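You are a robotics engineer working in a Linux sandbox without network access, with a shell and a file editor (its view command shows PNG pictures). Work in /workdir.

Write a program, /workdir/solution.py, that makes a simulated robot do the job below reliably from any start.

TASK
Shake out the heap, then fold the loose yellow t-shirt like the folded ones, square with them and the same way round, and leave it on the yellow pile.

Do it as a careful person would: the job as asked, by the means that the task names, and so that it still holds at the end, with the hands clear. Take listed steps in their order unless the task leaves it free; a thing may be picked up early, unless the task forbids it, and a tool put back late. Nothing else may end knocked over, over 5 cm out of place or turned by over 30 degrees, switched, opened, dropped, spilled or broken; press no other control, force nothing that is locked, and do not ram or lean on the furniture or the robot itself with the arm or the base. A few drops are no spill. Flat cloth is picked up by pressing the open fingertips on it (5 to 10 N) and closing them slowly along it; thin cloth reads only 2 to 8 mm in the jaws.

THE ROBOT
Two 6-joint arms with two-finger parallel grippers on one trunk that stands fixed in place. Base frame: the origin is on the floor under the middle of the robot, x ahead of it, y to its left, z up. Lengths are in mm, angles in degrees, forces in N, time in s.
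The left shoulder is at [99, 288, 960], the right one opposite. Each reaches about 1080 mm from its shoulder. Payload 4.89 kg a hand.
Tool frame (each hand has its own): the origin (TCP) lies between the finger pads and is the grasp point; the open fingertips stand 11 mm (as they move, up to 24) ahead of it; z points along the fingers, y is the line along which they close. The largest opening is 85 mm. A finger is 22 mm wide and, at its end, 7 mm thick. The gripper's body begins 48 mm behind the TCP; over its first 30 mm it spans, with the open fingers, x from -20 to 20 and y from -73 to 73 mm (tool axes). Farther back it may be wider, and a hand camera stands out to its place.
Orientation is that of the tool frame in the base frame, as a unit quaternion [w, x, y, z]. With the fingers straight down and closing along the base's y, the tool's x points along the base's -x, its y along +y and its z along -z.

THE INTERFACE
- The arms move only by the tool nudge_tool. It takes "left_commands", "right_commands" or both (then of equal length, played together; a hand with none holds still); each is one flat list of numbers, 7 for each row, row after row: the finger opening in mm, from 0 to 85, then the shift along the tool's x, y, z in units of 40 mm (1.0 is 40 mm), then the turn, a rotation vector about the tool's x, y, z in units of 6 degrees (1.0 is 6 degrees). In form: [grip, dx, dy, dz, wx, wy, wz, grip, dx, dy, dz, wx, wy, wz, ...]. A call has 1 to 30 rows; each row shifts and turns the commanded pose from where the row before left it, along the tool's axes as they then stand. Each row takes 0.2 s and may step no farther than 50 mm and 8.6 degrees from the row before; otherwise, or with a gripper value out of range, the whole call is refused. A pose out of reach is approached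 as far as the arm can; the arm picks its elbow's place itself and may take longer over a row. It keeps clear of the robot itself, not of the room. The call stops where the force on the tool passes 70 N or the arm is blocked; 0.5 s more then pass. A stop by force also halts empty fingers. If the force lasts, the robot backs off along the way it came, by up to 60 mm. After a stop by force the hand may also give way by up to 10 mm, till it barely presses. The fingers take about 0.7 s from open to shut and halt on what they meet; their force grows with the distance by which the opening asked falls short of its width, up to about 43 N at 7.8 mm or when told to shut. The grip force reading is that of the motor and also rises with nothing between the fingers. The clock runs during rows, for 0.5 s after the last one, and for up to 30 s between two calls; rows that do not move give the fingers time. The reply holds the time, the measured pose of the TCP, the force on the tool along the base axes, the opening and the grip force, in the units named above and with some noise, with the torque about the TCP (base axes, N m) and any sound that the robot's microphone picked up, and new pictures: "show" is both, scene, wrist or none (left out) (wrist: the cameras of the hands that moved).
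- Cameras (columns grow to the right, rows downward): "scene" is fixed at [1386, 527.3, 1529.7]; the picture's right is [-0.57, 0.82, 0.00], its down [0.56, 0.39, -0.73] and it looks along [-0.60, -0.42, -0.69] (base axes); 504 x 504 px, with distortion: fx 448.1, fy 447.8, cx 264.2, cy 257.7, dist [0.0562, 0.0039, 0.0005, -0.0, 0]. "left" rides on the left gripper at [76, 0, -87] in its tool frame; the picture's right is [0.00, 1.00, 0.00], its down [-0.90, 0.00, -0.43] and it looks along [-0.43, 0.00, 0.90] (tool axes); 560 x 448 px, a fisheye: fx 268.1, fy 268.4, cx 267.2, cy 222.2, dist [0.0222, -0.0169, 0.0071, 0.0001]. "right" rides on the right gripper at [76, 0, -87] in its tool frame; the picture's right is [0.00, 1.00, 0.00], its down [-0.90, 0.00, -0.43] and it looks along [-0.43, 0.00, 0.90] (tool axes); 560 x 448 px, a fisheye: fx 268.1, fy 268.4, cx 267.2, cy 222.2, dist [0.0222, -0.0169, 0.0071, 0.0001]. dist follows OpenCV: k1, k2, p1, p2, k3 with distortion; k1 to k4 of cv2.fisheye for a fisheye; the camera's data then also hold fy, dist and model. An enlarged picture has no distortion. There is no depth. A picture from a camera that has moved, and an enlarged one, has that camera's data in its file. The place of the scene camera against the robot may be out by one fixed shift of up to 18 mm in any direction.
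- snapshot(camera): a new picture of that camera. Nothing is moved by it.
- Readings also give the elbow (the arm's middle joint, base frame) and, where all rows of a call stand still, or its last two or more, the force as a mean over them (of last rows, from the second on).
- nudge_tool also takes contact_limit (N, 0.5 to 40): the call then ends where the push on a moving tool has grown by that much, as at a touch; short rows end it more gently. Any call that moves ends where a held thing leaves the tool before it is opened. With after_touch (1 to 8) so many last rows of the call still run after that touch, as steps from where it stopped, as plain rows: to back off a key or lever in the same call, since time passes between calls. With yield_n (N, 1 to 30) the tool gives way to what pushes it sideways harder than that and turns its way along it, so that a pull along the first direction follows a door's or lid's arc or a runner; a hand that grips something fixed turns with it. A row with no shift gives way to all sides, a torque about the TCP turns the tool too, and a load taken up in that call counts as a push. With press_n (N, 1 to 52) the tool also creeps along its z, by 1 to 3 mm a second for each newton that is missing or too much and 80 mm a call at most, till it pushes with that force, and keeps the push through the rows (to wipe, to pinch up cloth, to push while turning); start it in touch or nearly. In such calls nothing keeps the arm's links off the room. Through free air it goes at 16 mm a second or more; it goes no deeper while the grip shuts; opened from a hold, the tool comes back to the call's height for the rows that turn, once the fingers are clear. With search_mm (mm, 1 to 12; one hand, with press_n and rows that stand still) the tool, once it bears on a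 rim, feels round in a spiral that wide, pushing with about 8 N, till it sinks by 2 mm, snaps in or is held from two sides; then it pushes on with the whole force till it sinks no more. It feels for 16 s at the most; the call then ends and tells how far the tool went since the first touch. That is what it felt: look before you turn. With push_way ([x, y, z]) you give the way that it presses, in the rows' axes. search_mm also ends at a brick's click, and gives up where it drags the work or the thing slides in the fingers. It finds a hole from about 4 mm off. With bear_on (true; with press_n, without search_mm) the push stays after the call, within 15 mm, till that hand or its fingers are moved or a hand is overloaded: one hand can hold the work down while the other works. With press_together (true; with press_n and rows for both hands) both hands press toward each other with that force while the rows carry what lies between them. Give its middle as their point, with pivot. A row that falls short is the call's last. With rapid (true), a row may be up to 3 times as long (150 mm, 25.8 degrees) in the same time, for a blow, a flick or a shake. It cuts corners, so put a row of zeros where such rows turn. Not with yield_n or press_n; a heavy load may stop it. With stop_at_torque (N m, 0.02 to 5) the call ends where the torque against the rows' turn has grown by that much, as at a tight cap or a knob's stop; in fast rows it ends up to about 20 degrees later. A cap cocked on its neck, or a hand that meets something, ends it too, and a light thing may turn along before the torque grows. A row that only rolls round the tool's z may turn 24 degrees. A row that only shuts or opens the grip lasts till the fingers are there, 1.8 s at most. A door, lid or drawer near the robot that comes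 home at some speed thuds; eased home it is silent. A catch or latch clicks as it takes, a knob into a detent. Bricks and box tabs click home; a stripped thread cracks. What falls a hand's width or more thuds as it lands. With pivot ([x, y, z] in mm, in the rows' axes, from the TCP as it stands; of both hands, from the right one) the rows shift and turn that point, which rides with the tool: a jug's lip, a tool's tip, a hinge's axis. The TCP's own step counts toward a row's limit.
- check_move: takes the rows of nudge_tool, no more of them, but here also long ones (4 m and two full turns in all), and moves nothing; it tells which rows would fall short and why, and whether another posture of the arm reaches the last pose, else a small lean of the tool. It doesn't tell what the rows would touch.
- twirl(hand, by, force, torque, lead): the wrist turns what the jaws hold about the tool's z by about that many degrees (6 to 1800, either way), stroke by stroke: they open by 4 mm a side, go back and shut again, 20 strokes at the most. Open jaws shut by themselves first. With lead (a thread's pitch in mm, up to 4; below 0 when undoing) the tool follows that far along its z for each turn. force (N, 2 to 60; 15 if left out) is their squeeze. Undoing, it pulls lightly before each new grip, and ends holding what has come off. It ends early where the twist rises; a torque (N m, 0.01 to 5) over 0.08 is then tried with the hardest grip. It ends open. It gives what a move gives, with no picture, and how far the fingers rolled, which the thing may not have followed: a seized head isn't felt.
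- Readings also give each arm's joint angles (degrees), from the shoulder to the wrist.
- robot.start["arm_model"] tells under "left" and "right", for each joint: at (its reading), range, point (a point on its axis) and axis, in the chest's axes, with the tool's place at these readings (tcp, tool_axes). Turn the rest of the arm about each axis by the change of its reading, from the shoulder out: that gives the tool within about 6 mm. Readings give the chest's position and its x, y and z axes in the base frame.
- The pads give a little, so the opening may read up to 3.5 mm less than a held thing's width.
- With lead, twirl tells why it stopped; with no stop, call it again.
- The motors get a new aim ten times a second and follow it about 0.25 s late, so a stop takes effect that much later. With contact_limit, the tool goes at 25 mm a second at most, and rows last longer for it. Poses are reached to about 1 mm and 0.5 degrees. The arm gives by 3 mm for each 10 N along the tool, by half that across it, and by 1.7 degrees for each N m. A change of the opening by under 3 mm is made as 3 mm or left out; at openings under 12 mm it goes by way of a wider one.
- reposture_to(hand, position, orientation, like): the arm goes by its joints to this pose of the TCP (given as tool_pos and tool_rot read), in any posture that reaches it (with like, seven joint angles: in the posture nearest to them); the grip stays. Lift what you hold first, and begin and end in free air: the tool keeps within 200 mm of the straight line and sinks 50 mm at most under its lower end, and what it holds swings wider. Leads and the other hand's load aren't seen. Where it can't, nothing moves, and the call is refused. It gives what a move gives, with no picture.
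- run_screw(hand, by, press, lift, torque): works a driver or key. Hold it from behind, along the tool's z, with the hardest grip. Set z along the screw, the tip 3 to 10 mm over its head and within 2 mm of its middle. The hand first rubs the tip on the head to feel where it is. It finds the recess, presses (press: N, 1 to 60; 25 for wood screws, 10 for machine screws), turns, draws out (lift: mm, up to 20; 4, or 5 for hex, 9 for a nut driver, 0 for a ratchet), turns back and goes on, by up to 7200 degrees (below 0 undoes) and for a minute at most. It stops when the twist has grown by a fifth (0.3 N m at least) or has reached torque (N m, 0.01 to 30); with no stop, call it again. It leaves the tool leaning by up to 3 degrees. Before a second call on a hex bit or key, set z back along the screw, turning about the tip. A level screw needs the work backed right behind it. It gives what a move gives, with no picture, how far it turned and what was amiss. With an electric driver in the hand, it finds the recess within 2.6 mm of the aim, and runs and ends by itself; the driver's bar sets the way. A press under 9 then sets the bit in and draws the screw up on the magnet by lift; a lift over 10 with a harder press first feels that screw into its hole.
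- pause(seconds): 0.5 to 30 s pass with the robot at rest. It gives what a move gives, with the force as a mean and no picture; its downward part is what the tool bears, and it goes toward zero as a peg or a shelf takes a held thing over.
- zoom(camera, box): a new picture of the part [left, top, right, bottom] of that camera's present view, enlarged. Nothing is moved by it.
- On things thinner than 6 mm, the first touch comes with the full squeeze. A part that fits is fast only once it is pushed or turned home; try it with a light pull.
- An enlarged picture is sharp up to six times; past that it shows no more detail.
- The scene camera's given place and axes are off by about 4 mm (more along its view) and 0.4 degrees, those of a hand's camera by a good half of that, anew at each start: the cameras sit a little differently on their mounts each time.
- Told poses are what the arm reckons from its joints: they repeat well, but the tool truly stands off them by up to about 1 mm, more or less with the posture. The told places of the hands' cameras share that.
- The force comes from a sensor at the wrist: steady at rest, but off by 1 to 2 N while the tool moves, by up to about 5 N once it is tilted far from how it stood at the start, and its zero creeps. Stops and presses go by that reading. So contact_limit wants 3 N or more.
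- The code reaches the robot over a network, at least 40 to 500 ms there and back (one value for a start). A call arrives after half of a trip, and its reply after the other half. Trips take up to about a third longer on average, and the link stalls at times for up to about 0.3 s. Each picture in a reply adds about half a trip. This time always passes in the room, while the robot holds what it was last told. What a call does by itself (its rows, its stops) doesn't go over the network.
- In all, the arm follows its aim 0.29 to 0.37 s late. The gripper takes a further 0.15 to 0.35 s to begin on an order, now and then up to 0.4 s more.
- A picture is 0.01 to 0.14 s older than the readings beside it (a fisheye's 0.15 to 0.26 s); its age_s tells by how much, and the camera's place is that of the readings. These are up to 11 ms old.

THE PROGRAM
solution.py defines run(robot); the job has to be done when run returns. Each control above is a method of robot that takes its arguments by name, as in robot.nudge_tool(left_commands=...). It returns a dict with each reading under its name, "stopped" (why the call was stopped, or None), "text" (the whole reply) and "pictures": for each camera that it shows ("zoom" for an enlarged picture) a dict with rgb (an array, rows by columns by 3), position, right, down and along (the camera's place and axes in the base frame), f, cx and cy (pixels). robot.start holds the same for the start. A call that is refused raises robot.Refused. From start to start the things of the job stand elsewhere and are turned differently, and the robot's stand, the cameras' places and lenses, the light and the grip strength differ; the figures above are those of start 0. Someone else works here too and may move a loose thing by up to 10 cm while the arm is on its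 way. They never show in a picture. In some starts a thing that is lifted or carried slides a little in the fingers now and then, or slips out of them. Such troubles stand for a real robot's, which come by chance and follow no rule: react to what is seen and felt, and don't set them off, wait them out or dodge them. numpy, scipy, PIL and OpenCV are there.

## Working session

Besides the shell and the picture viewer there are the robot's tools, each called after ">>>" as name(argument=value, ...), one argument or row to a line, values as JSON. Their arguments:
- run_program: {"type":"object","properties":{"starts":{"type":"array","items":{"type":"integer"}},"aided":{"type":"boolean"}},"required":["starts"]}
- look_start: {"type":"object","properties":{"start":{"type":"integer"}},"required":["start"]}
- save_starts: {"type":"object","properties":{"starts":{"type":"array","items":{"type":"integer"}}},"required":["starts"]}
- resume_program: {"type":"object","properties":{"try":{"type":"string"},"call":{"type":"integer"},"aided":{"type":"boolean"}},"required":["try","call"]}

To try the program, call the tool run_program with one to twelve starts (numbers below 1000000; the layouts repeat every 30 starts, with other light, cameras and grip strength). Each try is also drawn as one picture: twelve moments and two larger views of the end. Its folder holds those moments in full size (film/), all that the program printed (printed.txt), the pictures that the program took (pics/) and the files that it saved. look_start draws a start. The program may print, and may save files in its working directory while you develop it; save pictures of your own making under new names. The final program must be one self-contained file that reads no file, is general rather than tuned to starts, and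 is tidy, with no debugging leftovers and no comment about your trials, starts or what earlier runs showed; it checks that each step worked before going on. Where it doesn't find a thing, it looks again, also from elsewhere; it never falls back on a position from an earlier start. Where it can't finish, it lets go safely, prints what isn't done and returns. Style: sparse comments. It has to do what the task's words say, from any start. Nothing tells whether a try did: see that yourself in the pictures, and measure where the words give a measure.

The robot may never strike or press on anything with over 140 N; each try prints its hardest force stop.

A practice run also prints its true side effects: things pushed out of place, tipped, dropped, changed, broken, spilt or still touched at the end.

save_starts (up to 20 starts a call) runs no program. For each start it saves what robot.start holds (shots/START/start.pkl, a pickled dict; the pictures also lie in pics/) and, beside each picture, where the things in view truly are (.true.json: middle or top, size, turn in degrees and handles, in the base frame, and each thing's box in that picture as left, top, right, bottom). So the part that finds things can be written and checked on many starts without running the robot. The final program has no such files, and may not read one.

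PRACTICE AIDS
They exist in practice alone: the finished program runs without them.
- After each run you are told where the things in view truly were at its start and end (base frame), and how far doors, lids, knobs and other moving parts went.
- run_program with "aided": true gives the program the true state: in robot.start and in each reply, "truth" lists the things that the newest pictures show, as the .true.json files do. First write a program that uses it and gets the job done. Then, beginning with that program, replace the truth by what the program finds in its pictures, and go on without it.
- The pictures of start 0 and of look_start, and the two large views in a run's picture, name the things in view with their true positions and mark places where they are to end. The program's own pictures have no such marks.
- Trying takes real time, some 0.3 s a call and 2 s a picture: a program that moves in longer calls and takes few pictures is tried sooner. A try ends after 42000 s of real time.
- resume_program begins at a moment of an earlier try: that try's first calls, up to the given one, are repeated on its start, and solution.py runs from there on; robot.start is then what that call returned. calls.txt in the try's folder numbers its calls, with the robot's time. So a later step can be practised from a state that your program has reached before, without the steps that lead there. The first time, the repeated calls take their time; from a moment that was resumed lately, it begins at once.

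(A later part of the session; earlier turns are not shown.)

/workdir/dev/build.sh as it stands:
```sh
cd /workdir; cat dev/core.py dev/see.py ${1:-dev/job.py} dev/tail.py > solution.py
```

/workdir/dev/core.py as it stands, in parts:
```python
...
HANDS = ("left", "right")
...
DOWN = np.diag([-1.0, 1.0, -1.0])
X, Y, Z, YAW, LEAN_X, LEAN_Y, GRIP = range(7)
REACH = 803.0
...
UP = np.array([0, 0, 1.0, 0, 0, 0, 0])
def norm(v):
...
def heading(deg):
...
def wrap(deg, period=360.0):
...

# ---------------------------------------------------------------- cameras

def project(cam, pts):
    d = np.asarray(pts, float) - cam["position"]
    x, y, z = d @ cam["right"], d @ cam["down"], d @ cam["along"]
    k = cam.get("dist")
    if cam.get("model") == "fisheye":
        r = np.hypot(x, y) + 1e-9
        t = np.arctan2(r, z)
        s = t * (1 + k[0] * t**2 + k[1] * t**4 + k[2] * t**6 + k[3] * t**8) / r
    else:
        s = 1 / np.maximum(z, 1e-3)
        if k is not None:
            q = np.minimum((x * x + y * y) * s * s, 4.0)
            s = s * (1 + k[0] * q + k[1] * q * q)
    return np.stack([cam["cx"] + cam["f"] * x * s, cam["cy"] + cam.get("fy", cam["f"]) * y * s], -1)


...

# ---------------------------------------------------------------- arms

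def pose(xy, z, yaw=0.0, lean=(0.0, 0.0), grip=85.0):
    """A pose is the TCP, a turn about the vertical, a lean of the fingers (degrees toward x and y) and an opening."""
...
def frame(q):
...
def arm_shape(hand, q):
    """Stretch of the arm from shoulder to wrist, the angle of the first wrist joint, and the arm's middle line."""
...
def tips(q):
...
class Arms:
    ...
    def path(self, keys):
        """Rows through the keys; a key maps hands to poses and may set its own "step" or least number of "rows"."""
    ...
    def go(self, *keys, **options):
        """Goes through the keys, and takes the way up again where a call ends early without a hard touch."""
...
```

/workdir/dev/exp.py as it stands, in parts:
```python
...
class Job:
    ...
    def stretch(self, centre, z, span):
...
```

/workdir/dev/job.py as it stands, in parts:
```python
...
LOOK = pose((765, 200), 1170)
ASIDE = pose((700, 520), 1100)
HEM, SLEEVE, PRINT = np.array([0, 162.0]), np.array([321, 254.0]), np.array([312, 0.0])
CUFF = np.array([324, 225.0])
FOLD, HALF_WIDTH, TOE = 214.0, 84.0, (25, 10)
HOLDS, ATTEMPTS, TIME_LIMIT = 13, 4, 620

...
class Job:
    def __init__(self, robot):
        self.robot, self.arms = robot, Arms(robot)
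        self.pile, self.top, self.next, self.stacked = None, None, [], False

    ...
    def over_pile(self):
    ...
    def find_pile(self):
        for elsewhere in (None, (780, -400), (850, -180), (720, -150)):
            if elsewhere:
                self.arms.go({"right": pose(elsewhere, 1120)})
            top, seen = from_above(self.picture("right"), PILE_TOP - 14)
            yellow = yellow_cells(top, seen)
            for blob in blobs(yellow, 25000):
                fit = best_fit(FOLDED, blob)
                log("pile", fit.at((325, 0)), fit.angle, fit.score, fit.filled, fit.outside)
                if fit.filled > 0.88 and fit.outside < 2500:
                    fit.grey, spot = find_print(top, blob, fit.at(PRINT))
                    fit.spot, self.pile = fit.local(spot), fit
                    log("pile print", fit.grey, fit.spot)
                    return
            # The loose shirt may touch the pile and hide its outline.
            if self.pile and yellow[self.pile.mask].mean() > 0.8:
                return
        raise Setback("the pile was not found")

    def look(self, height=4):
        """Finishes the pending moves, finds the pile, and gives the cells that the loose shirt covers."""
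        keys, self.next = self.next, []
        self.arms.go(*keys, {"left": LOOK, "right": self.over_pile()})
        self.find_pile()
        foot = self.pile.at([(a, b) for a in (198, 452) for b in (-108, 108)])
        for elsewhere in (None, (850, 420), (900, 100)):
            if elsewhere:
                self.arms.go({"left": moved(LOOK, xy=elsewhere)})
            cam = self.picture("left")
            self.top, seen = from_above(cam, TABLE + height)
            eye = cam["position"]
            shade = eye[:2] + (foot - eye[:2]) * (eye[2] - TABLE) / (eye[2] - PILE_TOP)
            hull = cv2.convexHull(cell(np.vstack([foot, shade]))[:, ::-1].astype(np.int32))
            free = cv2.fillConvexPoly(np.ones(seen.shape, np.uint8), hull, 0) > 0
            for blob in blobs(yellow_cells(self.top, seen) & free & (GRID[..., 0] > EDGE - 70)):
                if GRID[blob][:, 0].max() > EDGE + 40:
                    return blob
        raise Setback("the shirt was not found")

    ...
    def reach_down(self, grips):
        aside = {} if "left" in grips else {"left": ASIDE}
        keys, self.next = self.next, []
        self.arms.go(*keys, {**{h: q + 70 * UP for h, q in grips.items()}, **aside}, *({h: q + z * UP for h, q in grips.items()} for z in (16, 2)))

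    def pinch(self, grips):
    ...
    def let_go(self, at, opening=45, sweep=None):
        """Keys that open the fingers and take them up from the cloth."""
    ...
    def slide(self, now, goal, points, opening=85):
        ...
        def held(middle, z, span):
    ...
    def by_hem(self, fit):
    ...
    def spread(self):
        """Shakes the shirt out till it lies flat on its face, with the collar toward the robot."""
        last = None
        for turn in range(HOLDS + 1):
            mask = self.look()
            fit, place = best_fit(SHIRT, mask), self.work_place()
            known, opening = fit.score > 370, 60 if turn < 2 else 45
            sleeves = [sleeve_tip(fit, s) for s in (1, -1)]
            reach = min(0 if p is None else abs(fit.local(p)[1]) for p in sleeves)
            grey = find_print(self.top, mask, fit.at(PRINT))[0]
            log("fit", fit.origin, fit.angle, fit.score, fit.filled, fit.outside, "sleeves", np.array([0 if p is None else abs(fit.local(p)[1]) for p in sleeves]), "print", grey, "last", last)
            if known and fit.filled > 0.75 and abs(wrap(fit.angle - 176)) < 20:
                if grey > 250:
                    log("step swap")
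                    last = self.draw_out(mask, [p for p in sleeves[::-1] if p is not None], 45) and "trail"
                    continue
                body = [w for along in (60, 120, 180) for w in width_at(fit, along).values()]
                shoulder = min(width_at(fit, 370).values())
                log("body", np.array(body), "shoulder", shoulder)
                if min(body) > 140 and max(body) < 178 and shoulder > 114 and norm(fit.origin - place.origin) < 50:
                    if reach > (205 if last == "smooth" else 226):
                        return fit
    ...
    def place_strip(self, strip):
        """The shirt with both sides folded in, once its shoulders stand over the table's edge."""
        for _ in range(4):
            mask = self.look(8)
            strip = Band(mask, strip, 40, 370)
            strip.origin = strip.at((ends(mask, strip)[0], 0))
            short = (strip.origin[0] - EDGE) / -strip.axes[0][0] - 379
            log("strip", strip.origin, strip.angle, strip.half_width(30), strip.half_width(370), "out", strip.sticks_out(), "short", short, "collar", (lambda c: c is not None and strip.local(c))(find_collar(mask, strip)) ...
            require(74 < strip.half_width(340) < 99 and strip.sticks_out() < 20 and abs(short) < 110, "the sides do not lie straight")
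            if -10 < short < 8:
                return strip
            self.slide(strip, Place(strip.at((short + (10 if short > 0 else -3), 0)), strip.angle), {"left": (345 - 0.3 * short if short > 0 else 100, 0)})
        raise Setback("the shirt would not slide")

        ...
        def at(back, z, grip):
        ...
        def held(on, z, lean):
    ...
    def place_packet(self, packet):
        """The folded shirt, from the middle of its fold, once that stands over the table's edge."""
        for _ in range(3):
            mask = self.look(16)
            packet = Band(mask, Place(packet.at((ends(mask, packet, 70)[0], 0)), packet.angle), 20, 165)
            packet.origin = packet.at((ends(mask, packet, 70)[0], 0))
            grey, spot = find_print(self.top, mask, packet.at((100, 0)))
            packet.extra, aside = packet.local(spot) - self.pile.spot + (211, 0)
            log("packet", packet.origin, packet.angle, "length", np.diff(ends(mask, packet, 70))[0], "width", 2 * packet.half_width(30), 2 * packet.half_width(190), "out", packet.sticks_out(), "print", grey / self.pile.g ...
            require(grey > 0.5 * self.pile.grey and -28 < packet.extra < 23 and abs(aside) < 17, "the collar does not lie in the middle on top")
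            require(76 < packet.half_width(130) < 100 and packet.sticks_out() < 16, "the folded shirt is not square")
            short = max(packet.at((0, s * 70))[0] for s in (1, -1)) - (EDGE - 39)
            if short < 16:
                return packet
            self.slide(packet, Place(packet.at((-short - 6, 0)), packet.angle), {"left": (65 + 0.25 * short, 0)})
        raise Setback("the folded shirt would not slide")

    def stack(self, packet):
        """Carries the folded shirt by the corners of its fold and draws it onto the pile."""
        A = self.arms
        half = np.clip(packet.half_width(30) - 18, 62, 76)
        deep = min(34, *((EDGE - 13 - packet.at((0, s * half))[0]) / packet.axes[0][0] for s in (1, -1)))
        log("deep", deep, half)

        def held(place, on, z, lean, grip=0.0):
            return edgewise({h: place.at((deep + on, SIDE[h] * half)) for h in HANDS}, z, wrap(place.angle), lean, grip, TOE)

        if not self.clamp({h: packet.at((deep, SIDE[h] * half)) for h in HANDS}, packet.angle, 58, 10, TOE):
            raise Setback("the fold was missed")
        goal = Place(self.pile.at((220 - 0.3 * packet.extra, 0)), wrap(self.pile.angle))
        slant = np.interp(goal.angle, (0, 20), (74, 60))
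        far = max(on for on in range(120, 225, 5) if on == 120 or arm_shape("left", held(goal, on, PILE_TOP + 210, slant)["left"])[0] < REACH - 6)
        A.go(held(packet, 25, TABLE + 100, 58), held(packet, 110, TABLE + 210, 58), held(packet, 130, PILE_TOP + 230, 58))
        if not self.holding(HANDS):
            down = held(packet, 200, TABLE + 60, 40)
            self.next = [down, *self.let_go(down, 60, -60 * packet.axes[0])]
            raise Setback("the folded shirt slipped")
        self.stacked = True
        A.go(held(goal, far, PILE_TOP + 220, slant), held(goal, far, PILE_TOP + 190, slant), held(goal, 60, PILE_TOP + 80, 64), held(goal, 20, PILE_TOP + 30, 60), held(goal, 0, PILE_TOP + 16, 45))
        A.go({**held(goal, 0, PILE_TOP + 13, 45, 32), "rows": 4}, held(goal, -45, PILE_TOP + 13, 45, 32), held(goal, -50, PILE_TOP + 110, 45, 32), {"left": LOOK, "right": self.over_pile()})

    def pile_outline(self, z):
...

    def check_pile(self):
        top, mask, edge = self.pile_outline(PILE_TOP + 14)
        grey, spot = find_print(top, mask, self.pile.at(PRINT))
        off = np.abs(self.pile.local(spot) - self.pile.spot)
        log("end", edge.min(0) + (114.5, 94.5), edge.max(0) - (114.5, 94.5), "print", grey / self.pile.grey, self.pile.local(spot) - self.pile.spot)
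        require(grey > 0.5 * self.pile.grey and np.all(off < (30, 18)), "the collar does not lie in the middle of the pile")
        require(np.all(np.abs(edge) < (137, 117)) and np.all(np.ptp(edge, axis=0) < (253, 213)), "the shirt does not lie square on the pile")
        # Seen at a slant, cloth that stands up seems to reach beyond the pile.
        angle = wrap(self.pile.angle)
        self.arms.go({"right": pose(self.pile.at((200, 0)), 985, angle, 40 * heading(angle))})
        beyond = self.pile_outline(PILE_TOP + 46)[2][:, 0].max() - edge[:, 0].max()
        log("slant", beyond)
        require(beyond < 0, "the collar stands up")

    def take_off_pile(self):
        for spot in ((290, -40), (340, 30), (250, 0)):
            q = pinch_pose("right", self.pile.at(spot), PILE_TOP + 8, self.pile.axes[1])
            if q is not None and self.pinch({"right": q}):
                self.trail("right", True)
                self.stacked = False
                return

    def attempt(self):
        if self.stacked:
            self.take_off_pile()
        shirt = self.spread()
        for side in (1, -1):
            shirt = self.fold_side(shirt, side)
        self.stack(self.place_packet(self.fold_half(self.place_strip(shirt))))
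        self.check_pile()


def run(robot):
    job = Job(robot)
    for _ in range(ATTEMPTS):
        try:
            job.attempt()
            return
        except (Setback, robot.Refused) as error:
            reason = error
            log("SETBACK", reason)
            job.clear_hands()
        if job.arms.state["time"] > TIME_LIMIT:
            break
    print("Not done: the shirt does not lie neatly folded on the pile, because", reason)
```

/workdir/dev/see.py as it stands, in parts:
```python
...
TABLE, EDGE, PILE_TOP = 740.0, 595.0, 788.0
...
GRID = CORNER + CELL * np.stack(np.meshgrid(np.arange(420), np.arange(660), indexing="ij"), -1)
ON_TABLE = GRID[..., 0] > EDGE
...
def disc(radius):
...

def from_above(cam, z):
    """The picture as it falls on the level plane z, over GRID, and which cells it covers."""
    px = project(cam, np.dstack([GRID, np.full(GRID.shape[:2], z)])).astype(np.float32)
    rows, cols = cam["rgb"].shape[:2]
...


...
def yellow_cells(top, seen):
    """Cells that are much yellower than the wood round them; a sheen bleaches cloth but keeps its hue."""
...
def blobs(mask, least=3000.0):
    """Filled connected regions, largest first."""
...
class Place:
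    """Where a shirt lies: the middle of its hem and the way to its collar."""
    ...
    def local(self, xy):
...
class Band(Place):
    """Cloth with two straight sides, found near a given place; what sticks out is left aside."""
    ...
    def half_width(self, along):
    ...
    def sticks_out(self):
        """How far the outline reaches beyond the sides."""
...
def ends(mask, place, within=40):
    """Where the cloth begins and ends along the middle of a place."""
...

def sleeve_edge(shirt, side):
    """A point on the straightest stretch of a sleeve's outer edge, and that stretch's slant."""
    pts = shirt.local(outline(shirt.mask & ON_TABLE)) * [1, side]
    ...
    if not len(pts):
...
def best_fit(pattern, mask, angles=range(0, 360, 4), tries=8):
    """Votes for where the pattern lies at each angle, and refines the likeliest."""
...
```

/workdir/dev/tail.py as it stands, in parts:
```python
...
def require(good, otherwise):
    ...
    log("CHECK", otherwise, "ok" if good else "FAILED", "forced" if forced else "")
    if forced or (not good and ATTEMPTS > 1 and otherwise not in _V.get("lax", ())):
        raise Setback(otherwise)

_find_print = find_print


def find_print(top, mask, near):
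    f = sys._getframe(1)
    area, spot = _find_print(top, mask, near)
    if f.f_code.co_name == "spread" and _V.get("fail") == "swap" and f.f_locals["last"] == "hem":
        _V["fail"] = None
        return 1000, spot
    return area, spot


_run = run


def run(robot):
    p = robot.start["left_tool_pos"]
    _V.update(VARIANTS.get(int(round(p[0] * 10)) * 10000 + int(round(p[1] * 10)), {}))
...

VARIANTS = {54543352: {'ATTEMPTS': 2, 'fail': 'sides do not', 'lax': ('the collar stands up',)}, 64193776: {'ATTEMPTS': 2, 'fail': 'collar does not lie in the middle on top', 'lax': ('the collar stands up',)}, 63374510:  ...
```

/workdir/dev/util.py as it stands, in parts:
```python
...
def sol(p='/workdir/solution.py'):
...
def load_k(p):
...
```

```bash
cd /workdir; python - <<'EOF'
import re
p='dev/see.py'; s=open(p).read()
a=s.index('def find_print'); b=s.index('def sleeve_edge')
s=s[:a]+'''def find_print(top, mask, near):
    """The middle of the chest print, a disc much less yellow than the cloth round it, or None."""
    _, g, b = np.moveaxis(top, -1, 0)
    inner = cv2.erode(mask.astype(np.uint8), disc(4)).astype(np.float32)
    layers = np.dstack([inner * (g - b) / (g + 10), inner])
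    inside, gap, whole = (cv2.filter2D(layers, -1, disc(r).astype(np.float32)) for r in (38, 44, 58))
    middle, ring = (sums[..., 0] / (sums[..., 1] + 1) for sums in (inside, whole - gap))
    allowed = (inside[..., 1] > 0.9 * disc(38).sum()) & (np.linalg.norm(GRID - near, axis=2) < 40)
    contrast = allowed * (1 - middle / np.maximum(ring, 0.02))
    log("print contrast", contrast.max())
    return GRID.reshape(-1, 2)[contrast.argmax()] if contrast.max() > 0.4 else None


'''+s[b:]
open(p,'w').write(s)

p='dev/job.py'; s=open(p).read()
def rep(old,new):
    global s
    assert s.count(old)==1,old
    s=s.replace(old,new)
rep('''                if fit.filled > 0.88 and fit.outside < 2500:
                    fit.grey, spot = find_print(top, blob, fit.at(PRINT))
                    fit.spot, self.pile = fit.local(spot), fit
                    log("pile print", fit.grey, fit.spot)
                    return
''','''                if fit.filled > 0.88 and fit.outside < 2500:
                    self.pile = fit
                    return
''')
rep('''            grey = find_print(self.top, mask, fit.at(PRINT))[0]
''','')
rep('''"print", grey, "last"''','''"last"''')
rep('''                if grey > 250:
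''','''                if find_print(self.top, mask, fit.at(PRINT)) is not None:
''')
open(p,'w').write(s)

p='dev/tail.py'; s=open(p).read()
a=s.index('_find_print = find_print'); b=s.index('_run = run')
s=s[:a]+s[b:]
open(p,'w').write(s)
EOF
sh dev/build.sh
cat > dev/t7.py <<'EOF'
import sys, glob, re
sys.path.insert(0,'/workdir/dev')
from util import *
import numpy as np
S=sol()
C=[0]
def log(*a):
    if a[0]=="print contrast": C[0]=a[1]
S.log=log
out={}
for d in sorted(glob.glob("/workdir/runs/01[5-9]_start*")+glob.glob("/workdir/runs/020_start*")):
    P=None
    for k in sorted(glob.glob(d+"/k*.pkl")):
        tag=k.split('_')[-1][:-4]
        if tag not in ('spread','half','end','pile'): continue
        if tag=='pile' and not k.endswith('k01_pile.pkl'): continue
        if tag in('half','end') and d[14:17]<'019': continue
        r=load_k(k); cam=r["cam"]; t=r['shirt']; extra=''
        if tag=='spread':
            if t is None or t['lies_open']<0.8: continue
            top,seen=S.from_above(cam,744)
            m=S.blobs(S.yellow_cells(top,seen)&(S.GRID[...,1]>-130)&(S.GRID[...,0]>525))[0]
            f=S.best_fit(S.SHIRT,m)
            if abs(S.wrap(f.angle-176))>20: continue
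            c=np.array(t['own_corners']); up=c[0][1]<c[1][1]
            near=S.PRINT; tag+='_up' if up else '_down'
        elif tag=='half':
            top,seen=S.from_above(cam,756)
            bl=S.blobs(S.yellow_cells(top,seen)&(S.GRID[...,1]>-20)&(S.GRID[...,0]>500))
            if not bl: continue
            m=bl[0]; f=S.Place((556,S.GRID[m][:,1].mean()),0)
            try:
                f=S.Band(m,S.Place(f.at((S.ends(m,f,70)[0],0)),0),20,165); f.origin=f.at((S.ends(m,f,70)[0],0))
            except S.Setback: continue
            near=np.array([101,0.])
        else:
            top,seen=S.from_above(cam,774 if tag=='pile' else 802)
            bl=S.blobs(S.yellow_cells(top,seen)&(S.GRID[...,1]<0),20000)
            if not bl: continue
            m=bl[0]
            if tag=='pile': P=S.best_fit(S.FOLDED,m)
            else: extra=round(S.Band(m,P,235,395).sticks_out(),1)
            f=P; near=S.PRINT
        spot=S.find_print(top,m,f.at(near))
        out.setdefault(tag,[]).append((round(float(C[0]),2),None if spot is None else np.round(f.local(spot)-near).tolist(),extra,k[14:]))
for tag,v in out.items():
    print(tag,len(v)); 
    o=np.array([x[1] for x in v if x[1]]); 
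    if len(o): print('  mean',o.mean(0),o.std(0))
    if tag not in('half','end'): v.sort(key=lambda x:x[0]); v=v[:3]+v[-3:]
    for x in v: print('  ',x)
EOF
time python dev/t7.py
```

```text
pile 69
  mean [-5.8115942  -0.42028986] [0.98209127 0.74999125]
   (0.74, [-6.0, -1.0], '', '020_start0/k01_pile.pkl')
   (0.76, [-6.0, -1.0], '', '020_start11/k01_pile.pkl')
   (0.78, [-6.0, -1.0], '', '015_start14/k01_pile.pkl')
   (0.88, [-5.0, -1.0], '', '020_start2/k01_pile.pkl')
   (0.9, [-6.0, 1.0], '', '015_start16/k01_pile.pkl')
   (0.9, [-6.0, 1.0], '', '020_start16/k01_pile.pkl')
spread_down 82
   (0.0, None, '', '019_start1/k08_spread.pkl')
   (0.0, None, '', '020_start1/k05_spread.pkl')
   (0.0, None, '', '020_start1/k14_spread.pkl')
   (0.07, None, '', '018_start14/k05_spread.pkl')
   (0.17, None, '', '015_start7/k07_spread.pkl')
   (0.29, None, '', '020_start0/k08_spread.pkl')
half 27
  mean [-6.73076923 -0.11538462] [9.04075257 5.27932778]
   (0.92, [-5.0, -6.0], '', '019_start1/k18_half.pkl')
   (0.77, [-29.0, 2.0], '', '019_start10/k16_half.pkl')
   (0.68, [16.0, 3.0], '', '019_start14/k20_half.pkl')
   (0.93, [-8.0, -3.0], '', '019_start15/k20_half.pkl')
   (0.85, [-7.0, -3.0], '', '019_start18/k20_half.pkl')
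   (0.84, [3.0, -6.0], '', '019_start2/k18_half.pkl')
   (0.81, [-17.0, 9.0], '', '019_start3/k18_half.pkl')
   (0.88, [5.0, 4.0], '', '019_start4/k22_half.pkl')
   (0.8, [-3.0, -3.0], '', '019_start5/k18_half.pkl')
   (0.88, [10.0, -2.0], '', '019_start6/k20_half.pkl')
   (0.88, [-0.0, -10.0], '', '019_start8/k18_half.pkl')
   (0.7, [-6.0, -1.0], '', '020_start0/k13_half.pkl')
   (0.29, None, '', '020_start0/k31_half.pkl')
   (0.93, [-6.0, -1.0], '', '020_start1/k20_half.pkl')
   (0.84, [-13.0, 2.0], '', '020_start11/k12_half.pkl')
   (0.79, [-16.0, 4.0], '', '020_start12/k21_half.pkl')
   (0.89, [-10.0, -8.0], '', '020_start13/k12_half.pkl')
   (0.88, [-14.0, 0.0], '', '020_start16/k16_half.pkl')
   (0.87, [-2.0, -2.0], '', '020_start19/k11_half.pkl')
   (0.84, [-5.0, 9.0], '', '020_start19/k31_half.pkl')
   (0.85, [-15.0, 8.0], '', '020_start2/k11_half.pkl')
   (0.87, [-9.0, 1.0], '', '020_start2/k23_half.pkl')
   (0.87, [1.0, 6.0], '', '020_start3/k11_half.pkl')
   (0.87, [-11.0, -6.0], '', '020_start6/k15_half.pkl')
   (0.91, [-11.0, -8.0], '', '020_start7/k10_half.pkl')
   (0.9, [-11.0, 6.0], '', '020_start9/k12_half.pkl')
   (0.89, [-12.0, 2.0], '', '020_start9/k31_half.pkl')
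end 24
  mean [-3.29166667  0.95833333] [9.59808647 6.4192365 ]
   (0.86, [-0.0, -5.0], 4.3, '019_start1/k19_end.pkl')
   (0.84, [-19.0, 1.0], 3.4, '019_start10/k17_end.pkl')
   (0.8, [21.0, -0.0], 3.6, '019_start14/k21_end.pkl')
   (0.92, [-4.0, -1.0], 3.6, '019_start15/k21_end.pkl')
   (0.88, [-0.0, 3.0], 4.5, '019_start18/k21_end.pkl')
   (0.93, [14.0, -6.0], 3.9, '019_start2/k19_end.pkl')
   (0.84, [-8.0, 9.0], 5.2, '019_start3/k19_end.pkl')
   (0.88, [4.0, 6.0], 5.2, '019_start4/k23_end.pkl')
   (0.89, [1.0, -4.0], 2.8, '019_start5/k19_end.pkl')
   (0.88, [11.0, -1.0], 3.8, '019_start6/k21_end.pkl')
   (0.88, [8.0, -14.0], 1.7, '019_start8/k19_end.pkl')
   (0.87, [-3.0, -1.0], 2.6, '020_start1/k21_end.pkl')
   (0.8, [-11.0, 4.0], 7.2, '020_start11/k13_end.pkl')
   (0.8, [-10.0, 13.0], 20.5, '020_start12/k22_end.pkl')
   (0.9, [-11.0, -8.0], 4.5, '020_start13/k13_end.pkl')
   (0.87, [-15.0, 8.0], 3.2, '020_start16/k17_end.pkl')
   (0.81, [-1.0, 0.0], 5.4, '020_start19/k12_end.pkl')
   (0.83, [-5.0, 12.0], 5.3, '020_start19/k32_end.pkl')
   (0.93, [0.0, 3.0], 4.5, '020_start2/k24_end.pkl')
   (0.91, [-6.0, 6.0], 6.3, '020_start3/k12_end.pkl')
   (0.87, [-8.0, -4.0], 3.7, '020_start6/k16_end.pkl')
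   (0.9, [-16.0, -5.0], 5.0, '020_start7/k11_end.pkl')
   (0.85, [-13.0, 8.0], 1.9, '020_start9/k13_end.pkl')
   (0.87, [-8.0, -1.0], 3.5, '020_start9/k32_end.pkl')
spread_up 7
  mean [ -2.71428571 -11.14285714] [ 6.69145053 11.26852217]
   (0.58, [-17.0, -35.0], '', '020_start0/k22_spread.pkl')
   (0.58, [-5.0, -5.0], '', '020_start0/k25_spread.pkl')
   (0.64, [-3.0, -2.0], '', '020_start0/k24_spread.pkl')
   (0.84, [1.0, -16.0], '', '020_start19/k21_spread.pkl')
   (0.89, [4.0, -12.0], '', '020_start9/k22_spread.pkl')
   (0.91, [4.0, -10.0], '', '020_start16/k07_spread.pkl')
real	0m37.724s
user	0m35.938s
sys	0m2.256s
```

```bash
cd /workdir; python - <<'EOF'
p='dev/see.py'; s=open(p).read()
s=s.replace("axis=2) < 40)\n    contrast","axis=2) < 46)\n    contrast").replace("contrast.max() > 0.4 else","contrast.max() > 0.44 else")
open(p,'w').write(s)
p='dev/job.py'; s=open(p).read()
def rep(old,new):
    global s
    assert s.count(old)==1,old
    s=s.replace(old,new)
rep("np.array([312, 0.0])","np.array([306, 0.0])")
rep('''            grey, spot = find_print(self.top, mask, packet.at((100, 0)))
            packet.extra, aside = packet.local(spot) - self.pile.spot + (211, 0)
''','''            spot = find_print(self.top, mask, packet.at(PRINT - (211, 0)))
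            require(spot is not None, "the front does not lie on top")
            packet.extra, aside = packet.local(spot) - PRINT + (211, 0)
''')
rep('''"print", grey / self.pile.grey, np.array([packet.extra, aside]))''','''"print", np.array([packet.extra, aside]))''')
rep('''            require(grey > 0.5 * self.pile.grey and -28 < packet.extra < 23 and abs(aside) < 17, "the collar does not lie in the middle on top")
            require(76 < packet.half_width(130) < 100 and packet.sticks_out() < 16, "the folded shirt is not square")
''','''            require(abs(packet.extra + 2) < 26 - self.margin and abs(aside) < 20 - self.margin, "the collar does not lie in the middle")
            require(76 < packet.half_width(130) < 100 and packet.sticks_out() < 15 - self.margin, "the folded shirt is not square")
''')
rep("self.pile.at((220 - 0.3 * packet.extra, 0))","self.pile.at((222 - 0.3 * packet.extra, 0))")
a=s.index('    def check_pile'); b=s.index('    def take_off_pile')
s=s[:a]+'''    def check_pile(self):
        top, mask, edge = self.pile_outline(PILE_TOP + 14)
        spot, limit = find_print(top, mask, self.pile.at(PRINT)), 25 - self.margin
        log("end", edge.min(0) + PILE_SIZE / 2, edge.max(0) - PILE_SIZE / 2, "print", spot is not None and self.pile.local(spot) - PRINT, "out", Band(mask, self.pile, 235, 395).sticks_out())
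        require(spot is not None and np.all(np.abs(self.pile.local(spot) - PRINT) < (limit + 5, limit - 4)), "the collar does not lie in the middle")
        require(np.all(np.abs(edge) < PILE_SIZE / 2 + limit) and np.all(np.ptp(edge, axis=0) < PILE_SIZE + limit), "it is not square with the pile")
        require(Band(mask, self.pile, 235, 395).sticks_out() < 15 - self.margin, "something sticks out")
        # Seen at a slant, cloth that stands up seems to reach beyond the pile.
        angle = wrap(self.pile.angle)
        self.arms.go({"right": pose(self.pile.at((200, 0)), 985, angle, 40 * heading(angle))})
        beyond = self.pile_outline(PILE_TOP + 42)[2][:, 0].max() - edge[:, 0].max()
        log("slant", beyond)
        require(beyond < 0, "the collar stands up")

'''+s[b:]
rep("CUFF = np.array([324, 225.0])","CUFF, PILE_SIZE = np.array([324, 225.0]), np.array([229, 189.0])")
rep("HOLDS, ATTEMPTS, TIME_LIMIT = 13, 4, 620","HOLDS, TIME_LIMIT = 13, 640\n# How far inside the tolerances each attempt has to end: the first ones are held to more.\nMARGINS = (5, 3, 1, 0)")
rep('''self.pile, self.top, self.next, self.stacked = None, None, [], False''','''self.pile, self.top, self.next, self.stacked, self.margin = None, None, [], False, 0''')
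rep('''    def attempt(self):
        if self.stacked:''','''    def attempt(self, margin):
        self.margin = margin
        if self.stacked:''')
rep('''    for _ in range(ATTEMPTS):
        try:
            job.attempt()''','''    for margin in MARGINS:
        try:
            job.attempt(margin)''')
open(p,'w').write(s)
p='dev/tail.py'; s=open(p).read()
s=s.replace("not good and ATTEMPTS > 1 and","not good and")
s=s[:s.index("VARIANTS = {")]+"VARIANTS = {}\n"
open(p,'w').write(s)
EOF
sh dev/build.sh; cat dev/replay.py; sed -n '/def spread/,/def sleeve_plans/p' dev/job.py
```

```text
# replay.py RUN START [variant start]: kinematic robot fed with the pictures of an earlier try
import sys,os,glob,pickle
sys.path.insert(0,'/workdir/dev')
from util import *
import mock, core as C
class Still:
    def __init__(s): s.pins={}; s.v=np.zeros((1,3)); s.x=np.array([[0,0,0.]]); s.uv=np.zeros((1,2))
    def step(s,*a): pass
    def factor(s): pass
class R(mock.Robot):
    def __init__(s,run,start,vs):
        st=pickle.load(open(f'/workdir/shots/{vs}/start.pkl','rb')); s.cams=st['pictures']
        s.tools={h:(np.array(st[h+'_tool_pos']),C.DOWN.copy()) for h in C.HANDS}; s.g={h:85. for h in C.HANDS}; s.t=0; s.calls=0
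        s.c=Still(); s.film=[]; s.pile=(np.array([790,-250.]),0); s.start=s.reply(None); s.start['pictures']=st['pictures']
        s.files=sorted(glob.glob(f'/workdir/runs/{run}_start{start}/k*.pkl')); s.used=set(); s.tag=None
    def draw(s,c,shape): return np.zeros(shape+(3,),np.uint8)
    def reply(s,stopped,cams=()):
        r=mock.Robot.reply(s,stopped); r['truth']=None
        for h in C.HANDS: r[h+'_finger_gap']=max(s.g[h],4.)
        return r
    def zoom(s,camera,box):
        if camera=='scene': return mock.Robot.zoom(s,camera,box)
        tag=sys._getframe(1).f_locals['tag']
        fs=[f for f in s.files if f.endswith('_%s.pkl'%tag)]
        if tag=='slant' and not fs: fs=[f for f in s.files if f.endswith('_end.pkl')]
        if tag=='spread' and s.files[0].split('/')[-2].startswith('019'): fs+=[f.replace('/k','//k') for f in s.files if f.endswith('_side.pkl')][:1]
        if tag=='side' and len(fs)==1: fs=[f for f in s.files if f.endswith('_spread.pkl')][-1:]*1+fs; fs[0]=fs[0].replace('/k','//k')
        f=([f for f in fs if f not in s.used] or fs[-1:])[0]; s.used.add(f)
        o=s.reply(None); o['pictures']={'zoom':load_k(f)['cam']}; return o
if __name__=='__main__':
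    run,start=sys.argv[1:3]; os.system('rm -rf /tmp/rp; mkdir -p /tmp/rp'); os.chdir('/tmp/rp')
    m=sol(); m.keep=lambda *a,**k:None
    r=R(run,start,sys.argv[3] if len(sys.argv)>3 else start)
    try: m.run(r)
    finally:
        os.system(r"grep -v '^  call\|^pinch\|^fit\|^pile\|^span\|^body\|^collar' log.txt | cut -c1-250"); print('sim %.0f s, %d calls'%(r.t,r.calls))
    def spread(self):
        """Shakes the shirt out till it lies flat on its face, with the collar toward the robot."""
        last = None
        for turn in range(HOLDS + 1):
            mask = self.look()
            fit, place = best_fit(SHIRT, mask), self.work_place()
            known, opening = fit.score > 370, 60 if turn < 2 else 45
            sleeves = [sleeve_tip(fit, s) for s in (1, -1)]
            reach = min(0 if p is None else abs(fit.local(p)[1]) for p in sleeves)
            log("fit", fit.origin, fit.angle, fit.score, fit.filled, fit.outside, "sleeves", np.array([0 if p is None else abs(fit.local(p)[1]) for p in sleeves]), "last", last)
            if known and fit.filled > 0.75 and abs(wrap(fit.angle - 176)) < 20:
                if find_print(self.top, mask, fit.at(PRINT)) is not None:
                    log("step swap")
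                    last = self.draw_out(mask, [p for p in sleeves[::-1] if p is not None], 45) and "trail"
                    continue
                body = [w for along in (60, 120, 180) for w in width_at(fit, along).values()]
                shoulder = min(width_at(fit, 370).values())
                log("body", np.array(body), "shoulder", shoulder)
                if min(body) > 140 and max(body) < 178 and shoulder > 114 and norm(fit.origin - place.origin) < 50:
                    if reach > (205 if last == "smooth" else 226):
                        return fit
                    if reach > 189 and last != "smooth":
                        log("step smooth")
                        self.smooth_sleeves(fit)
                        last = "smooth"
                        continue
            if turn == HOLDS:
                break
            hem = known and last not in ("hem", "smooth") and self.by_hem(fit)
            arms = known and last != "sleeves" and self.tip_pair(mask, sleeves)
            farthest = last == "trail" and self.by_ends(mask, opening)
            corner = last == "ends" and self.by_corner(mask)
            if hem:
                log("step hem")
                last = self.shake_and_lay(hem, 420, 25, place.at((27, 143)), place.angle - 180, False, True) and "hem"
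            elif arms:
                log("step sleeves")
                last = self.shake_and_lay(arms, 320, 70, (935, 0)) and "sleeves"
            elif farthest:
                log("step ends")
                last = self.shake_and_lay(farthest, 300, 130, (910, 0)) and "ends"
            elif corner:
                log("step corner")
                last = self.shake_and_lay(corner, 400, 130, (960, 0)) and "corner"
            else:
                log("step trail")
                points, leftward = sharp_tips(mask), False
                if last in ("ends", "sleeves", "corner"):
                    points = sorted(points[:4], key=lambda p: p[0])
                    leftward = points[0][1] > GRID[mask][:, 1].mean()
                last = self.draw_out(mask, points, opening, leftward) and "trail"
        raise Setback("the shirt would not lie flat")

    # ------------------------------------------------------------ folding

    def sleeve_plans(self, shirt, side, width):
```

```bash
cd /workdir; python - <<'EOF'
p='dev/job.py'; s=open(p).read()
def rep(old,new):
    global s
    assert s.count(old)==1,old
    s=s.replace(old,new)
rep('last not in ("hem", "smooth") and self.by_hem(fit)','last not in ("hem", "smooth", "trail") and self.by_hem(fit)')
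open(p,'w').write(s)
p='dev/core.py'; s=open(p).read()
a=s.index('def project'); b=s.index('# ---------------------------------------------------------------- arms')
s=s[:s.index('# ---------------------------------------------------------------- cameras')]+s[b:]
open(p,'w').write(s)
p='dev/see.py'; s=open(p).read()
rep('def from_above(cam, z):','''def project(cam, pts):
    d = np.asarray(pts, float) - cam["position"]
    scale = cam["f"] / np.maximum(d @ cam["along"], 1e-3)
    return np.stack([cam["cx"] + scale * (d @ cam["right"]), cam["cy"] + scale * (d @ cam["down"])], -1)


def from_above(cam, z):''')
open(p,'w').write(s)
EOF
python - <<'EOF'
import sys; sys.path.insert(0,'/workdir/dev')
from util import *
c=load_k('/workdir/runs/020_start1/k21_end.pkl')['cam']; print({k:v for k,v in c.items() if k!='rgb'})
EOF
cat > dev/final.py <<'EOF'
import re
doc='''"""Shakes out the loose t-shirt, folds it like the others and lays it on their pile.

The shirt is taken up and laid down again till it lies flat on its face. Its sides are turned in, its shoulders
are turned over onto the hem, and it is carried to the pile by its fold. Each step is checked in a picture; after
a setback the shirt is shaken out and folded anew. Lengths are in mm and angles in degrees, in the base frame.
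"""
'''
s=doc+''.join(open('/workdir/dev/%s.py'%n).read() for n in ('core','see','job'))
s=''.join(l for l in s.splitlines(True) if not l.lstrip().startswith('log('))
open('/workdir/dev/final_solution.py','w').write(s)
import ast,collections
t=ast.parse(s)
names=collections.Counter(n.id for n in ast.walk(t) if isinstance(n,ast.Name) and isinstance(n.ctx,ast.Load))+collections.Counter(n.attr for n in ast.walk(t) if isinstance(n,ast.Attribute) and isinstance(n.ctx,ast.Load))
for n in ast.walk(t):
    if isinstance(n,(ast.FunctionDef,ast.ClassDef)) and not names[n.name] and n.name not in('run','__init__'): print('unused def',n.name)
    if isinstance(n,ast.Name) and isinstance(n.ctx,ast.Store) and not names[n.id] and n.id!='_': print('unused',n.id,n.lineno)
    if isinstance(n,ast.Attribute) and isinstance(n.ctx,ast.Store) and not names[n.attr]: print('unused attr',n.attr,n.lineno)
    if isinstance(n,ast.FunctionDef):
        L={m.id for m in ast.walk(n) if isinstance(m,ast.Name) and isinstance(m.ctx,ast.Load)}
        for m in ast.walk(n):
            if isinstance(m,ast.Name) and isinstance(m.ctx,ast.Store) and m.id not in L and m.id!='_': print('unused local',m.id,m.lineno)
        for a in n.args.args:
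            if a.arg not in L and a.arg!='self': print('unused arg',a.arg,n.name)
print(len(s.splitlines()),'lines; long:',[i+1 for i,l in enumerate(s.splitlines()) if len(l)>140])
EOF
python dev/final.py; awk 'length>140' dev/final_solution.py
```

```text
{'position': array([ 710.9, -211. , 1166.4]), 'right': array([-2.2e-03,  1.0e+00,  3.0e-04]), 'down': array([0.9029, 0.0018, 0.4298]), 'along': array([ 0.4298,  0.0013, -0.9029]), 'f': 370.3, 'cx': 279.0, 'cy': 485.0, 'age_s': 0.23}
unused X 18
unused Y 18
1067 lines; long: [658, 737, 921, 939, 1008, 1015, 1016, 1028, 1029]
        self.arms.go(*keys, {**{h: q + 70 * UP for h, q in grips.items()}, **aside}, *({h: q + z * UP for h, q in grips.items()} for z in (16, 2)))
        self.next = [{hand: q + (40 if tips(q)[2] < TABLE + 30 else 250) * UP}, {hand: pose(high, 1270, q[YAW] * 0.5, (20, 0), 0), **other}, end, *self.let_go(end)]
                self.slide(shirt, goal, {"left": (300, -100), "right": (300, 100)} if side > 0 else {"left": (50, 50), "right": (320, 50)}, 50)
            self.slide(strip, Place(strip.at((short + (10 if short > 0 else -3), 0)), strip.angle), {"left": (345 - 0.3 * short if short > 0 else 100, 0)})
        far = max(on for on in range(120, 225, 5) if on == 120 or arm_shape("left", held(goal, on, PILE_TOP + 210, slant)["left"])[0] < REACH - 6)
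        A.go(held(goal, far, PILE_TOP + 220, slant), held(goal, far, PILE_TOP + 190, slant), held(goal, 60, PILE_TOP + 80, 64), held(goal, 20, PILE_TOP + 30, 60), held(goal, 0, PILE_TOP + 16, 45))
        A.go({**held(goal, 0, PILE_TOP + 13, 45, 32), "rows": 4}, held(goal, -45, PILE_TOP + 13, 45, 32), held(goal, -50, PILE_TOP + 110, 45, 32), {"left": LOOK, "right": self.over_pile()})
        require(spot is not None and np.all(np.abs(self.pile.local(spot) - PRINT) < (limit + 5, limit - 4)), "the collar does not lie in the middle")
        require(np.all(np.abs(edge) < PILE_SIZE / 2 + limit) and np.all(np.ptp(edge, axis=0) < PILE_SIZE + limit), "it is not square with the pile")
```

```bash
cd /workdir; python - <<'EOF'
def rep(old,new):
    global s
    assert s.count(old)==1,old
    s=s.replace(old,new)
p='dev/core.py'; s=open(p).read()
rep("X, Y, Z, YAW, LEAN_X, LEAN_Y, GRIP = range(7)","Z, YAW, LEAN_X, LEAN_Y, GRIP = range(2, 7)")
open(p,'w').write(s)
p='dev/job.py'; s=open(p).read()
rep('''        aside = {} if "left" in grips else {"left": ASIDE}
        keys, self.next = self.next, []
        self.arms.go(*keys, {**{h: q + 70 * UP for h, q in grips.items()}, **aside}, *({h: q + z * UP for h, q in grips.items()} for z in (16, 2)))
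''','''        keys, self.next = self.next, []
        above, *down = ({h: q + z * UP for h, q in grips.items()} for z in (70, 16, 2))
        self.arms.go(*keys, {"left": ASIDE, **above}, *down)
''')
rep('''        self.next = [{hand: q + (40 if tips(q)[2] < TABLE + 30 else 250) * UP}, {hand: pose(high, 1270, q[YAW] * 0.5, (20, 0), 0), **other}, end, *self.let_go(end)]
''','''        lifted = {hand: q + (40 if tips(q)[2] < TABLE + 30 else 250) * UP}
        self.next = [lifted, {hand: pose(high, 1270, q[YAW] * 0.5, (20, 0), 0), **other}, end, *self.let_go(end)]
''')
rep('''                self.slide(shirt, goal, {"left": (300, -100), "right": (300, 100)} if side > 0 else {"left": (50, 50), "right": (320, 50)}, 50)
''','''                points = ((300, -100), (300, 100)) if side > 0 else ((50, 50), (320, 50))
                self.slide(shirt, goal, dict(zip(HANDS, points)), 50)
''')
rep('''            self.slide(strip, Place(strip.at((short + (10 if short > 0 else -3), 0)), strip.angle), {"left": (345 - 0.3 * short if short > 0 else 100, 0)})
''','''            shift, press_at = (short + 10, 345 - 0.3 * short) if short > 0 else (short - 3, 100)
            self.slide(strip, Place(strip.at((shift, 0)), strip.angle), {"left": (press_at, 0)})
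''')
rep('''        far = max(on for on in range(120, 225, 5) if on == 120 or arm_shape("left", held(goal, on, PILE_TOP + 210, slant)["left"])[0] < REACH - 6)
''','''        stretch = {on: arm_shape("left", held(goal, on, PILE_TOP + 210, slant)["left"])[0] for on in range(120, 225, 5)}
        far = max((on for on in stretch if stretch[on] < REACH - 6), default=120)
''')
rep('''        A.go(held(goal, far, PILE_TOP + 220, slant), held(goal, far, PILE_TOP + 190, slant), held(goal, 60, PILE_TOP + 80, 64), held(goal, 20, PILE_TOP + 30, 60), held(goal, 0, PILE_TOP + 16, 45))
        A.go({**held(goal, 0, PILE_TOP + 13, 45, 32), "rows": 4}, held(goal, -45, PILE_TOP + 13, 45, 32), held(goal, -50, PILE_TOP + 110, 45, 32), {"left": LOOK, "right": self.over_pile()})
''','''        laying = ((far, 220, slant), (far, 190, slant), (60, 80, 64), (20, 30, 60), (0, 16, 45))
        A.go(*(held(goal, on, PILE_TOP + up, lean) for on, up, lean in laying))
        opened, *away = (held(goal, on, PILE_TOP + up, 45, 32) for on, up in ((0, 13), (-45, 13), (-50, 110)))
        A.go({**opened, "rows": 4}, *away, {"left": LOOK, "right": self.over_pile()})
''')
rep('''        require(spot is not None and np.all(np.abs(self.pile.local(spot) - PRINT) < (limit + 5, limit - 4)), "the collar does not lie in the middle")
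        require(np.all(np.abs(edge) < PILE_SIZE / 2 + limit) and np.all(np.ptp(edge, axis=0) < PILE_SIZE + limit), "it is not square with the pile")
''','''        require(spot is not None, "the front does not lie on top")
        require(np.all(np.abs(self.pile.local(spot) - PRINT) < (limit + 5, limit - 4)), "the collar does not lie in the middle")
        require(np.all(np.abs(edge) < PILE_SIZE / 2 + limit), "the edges do not match the pile's")
        require(np.all(np.ptp(edge, axis=0) < PILE_SIZE + limit), "the size does not match the pile's")
''')
rep('''            require(74 < strip.half_width(340) < 99 and strip.sticks_out() < 20 and abs(short) < 110, "the sides do not lie straight")
''','''            require(74 < strip.half_width(340) < 99 and strip.sticks_out() < 20 and abs(short) < 110, "the sides do not lie straight")
''')
rep('''            yellow = yellow_cells(top, seen)
''','''            yellow = yellow_cells(top, seen) & ON_TABLE
''')
rep('''        except (Setback, robot.Refused) as error:
            reason = error
            log("SETBACK", reason)
''','''        except (Setback, robot.Refused, ValueError) as error:
            print("Setback:", error)
            log("SETBACK", error)
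''')
rep('''    print("Not done: the shirt does not lie neatly folded on the pile, because", reason)''','''    print("Not done:", "the shirt lies on the pile, but not neatly." if job.stacked else "the shirt is not folded and on the pile.")''')
open(p,'w').write(s)
EOF
python dev/final.py; sh dev/build.sh; for s in 3 7 11 12; do python dev/replay.py 020 $s 2>&1 | grep -v "^try\|^plan\|WARN\|^shirt\|^smooth\|^PIC" | cut -c1-150 | tail -22; done
```

```text
1075 lines; long: []
  File "/workdir/solution.py", line 1181, in run
    _run(robot)
    ~~~~^^^^^^^
  File "/workdir/solution.py", line 1090, in run
    job.attempt(margin)
    ~~~~~~~~~~~^^^^^^^^
  File "/workdir/solution.py", line 1079, in attempt
    shirt = self.spread()
  File "/workdir/solution.py", line 832, in spread
    mask = self.look()
  File "/workdir/solution.py", line 634, in look
    self.arms.go(*keys, {"left": LOOK, "right": self.over_pile()})
    ~~~~~~~~~~~~^^^^^^^^^^^^^^^^^^^^^^^^^^^^^^^^^^^^^^^^^^^^^^^^^^
  File "/workdir/solution.py", line 242, in go
    done = self.play(rows[:30], **options)
  File "/workdir/solution.py", line 225, in play
    self.state = self.robot.nudge_tool(**{h + "_commands": c for h, c in commands.items()}, **options)
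                 ~~~~~~~~~~~~~~~~~~~~~^^^^^^^^^^^^^^^^^^^^^^^^^^^^^^^^^^^^^^^^^^^^^^^^^^^^^^^^^^^^^^^^
  File "/workdir/dev/mock.py", line 179, in nudge_tool
    for h,(p,R) in s.tools.items(): cv2.line(im,*[tuple(C.project(top,v).astype(int)) for v in (p,p-200*R[:,2])],(255,0,0) if h=='left' else (0,0,255)
                                                        ^^^^^^^^^
AttributeError: module 'core' has no attribute 'project'
  File "/workdir/solution.py", line 1181, in run
    _run(robot)
    ~~~~^^^^^^^
  File "/workdir/solution.py", line 1090, in run
    job.attempt(margin)
    ~~~~~~~~~~~^^^^^^^^
  File "/workdir/solution.py", line 1079, in attempt
    shirt = self.spread()
  File "/workdir/solution.py", line 832, in spread
    mask = self.look()
  File "/workdir/solution.py", line 634, in look
    self.arms.go(*keys, {"left": LOOK, "right": self.over_pile()})
    ~~~~~~~~~~~~^^^^^^^^^^^^^^^^^^^^^^^^^^^^^^^^^^^^^^^^^^^^^^^^^^
  File "/workdir/solution.py", line 242, in go
    done = self.play(rows[:30], **options)
  File "/workdir/solution.py", line 225, in play
    self.state = self.robot.nudge_tool(**{h + "_commands": c for h, c in commands.items()}, **options)
                 ~~~~~~~~~~~~~~~~~~~~~^^^^^^^^^^^^^^^^^^^^^^^^^^^^^^^^^^^^^^^^^^^^^^^^^^^^^^^^^^^^^^^^
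  File "/workdir/dev/mock.py", line 179, in nudge_tool
    for h,(p,R) in s.tools.items(): cv2.line(im,*[tuple(C.project(top,v).astype(int)) for v in (p,p-200*R[:,2])],(255,0,0) if h=='left' else (0,0,255)
                                                        ^^^^^^^^^
AttributeError: module 'core' has no attribute 'project'
  File "/workdir/solution.py", line 1181, in run
    _run(robot)
    ~~~~^^^^^^^
  File "/workdir/solution.py", line 1090, in run
    job.attempt(margin)
    ~~~~~~~~~~~^^^^^^^^
  File "/workdir/solution.py", line 1079, in attempt
    shirt = self.spread()
  File "/workdir/solution.py", line 832, in spread
    mask = self.look()
  File "/workdir/solution.py", line 634, in look
    self.arms.go(*keys, {"left": LOOK, "right": self.over_pile()})
    ~~~~~~~~~~~~^^^^^^^^^^^^^^^^^^^^^^^^^^^^^^^^^^^^^^^^^^^^^^^^^^
  File "/workdir/solution.py", line 242, in go
    done = self.play(rows[:30], **options)
  File "/workdir/solution.py", line 225, in play
    self.state = self.robot.nudge_tool(**{h + "_commands": c for h, c in commands.items()}, **options)
                 ~~~~~~~~~~~~~~~~~~~~~^^^^^^^^^^^^^^^^^^^^^^^^^^^^^^^^^^^^^^^^^^^^^^^^^^^^^^^^^^^^^^^^
  File "/workdir/dev/mock.py", line 179, in nudge_tool
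    for h,(p,R) in s.tools.items(): cv2.line(im,*[tuple(C.project(top,v).astype(int)) for v in (p,p-200*R[:,2])],(255,0,0) if h=='left' else (0,0,255)
                                                        ^^^^^^^^^
AttributeError: module 'core' has no attribute 'project'
  File "/workdir/solution.py", line 1181, in run
    _run(robot)
    ~~~~^^^^^^^
  File "/workdir/solution.py", line 1090, in run
    job.attempt(margin)
    ~~~~~~~~~~~^^^^^^^^
  File "/workdir/solution.py", line 1079, in attempt
    shirt = self.spread()
  File "/workdir/solution.py", line 832, in spread
    mask = self.look()
  File "/workdir/solution.py", line 634, in look
    self.arms.go(*keys, {"left": LOOK, "right": self.over_pile()})
    ~~~~~~~~~~~~^^^^^^^^^^^^^^^^^^^^^^^^^^^^^^^^^^^^^^^^^^^^^^^^^^
  File "/workdir/solution.py", line 242, in go
    done = self.play(rows[:30], **options)
  File "/workdir/solution.py", line 225, in play
    self.state = self.robot.nudge_tool(**{h + "_commands": c for h, c in commands.items()}, **options)
                 ~~~~~~~~~~~~~~~~~~~~~^^^^^^^^^^^^^^^^^^^^^^^^^^^^^^^^^^^^^^^^^^^^^^^^^^^^^^^^^^^^^^^^
  File "/workdir/dev/mock.py", line 179, in nudge_tool
    for h,(p,R) in s.tools.items(): cv2.line(im,*[tuple(C.project(top,v).astype(int)) for v in (p,p-200*R[:,2])],(255,0,0) if h=='left' else (0,0,255)
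                                                        ^^^^^^^^^
AttributeError: module 'core' has no attribute 'project'
```

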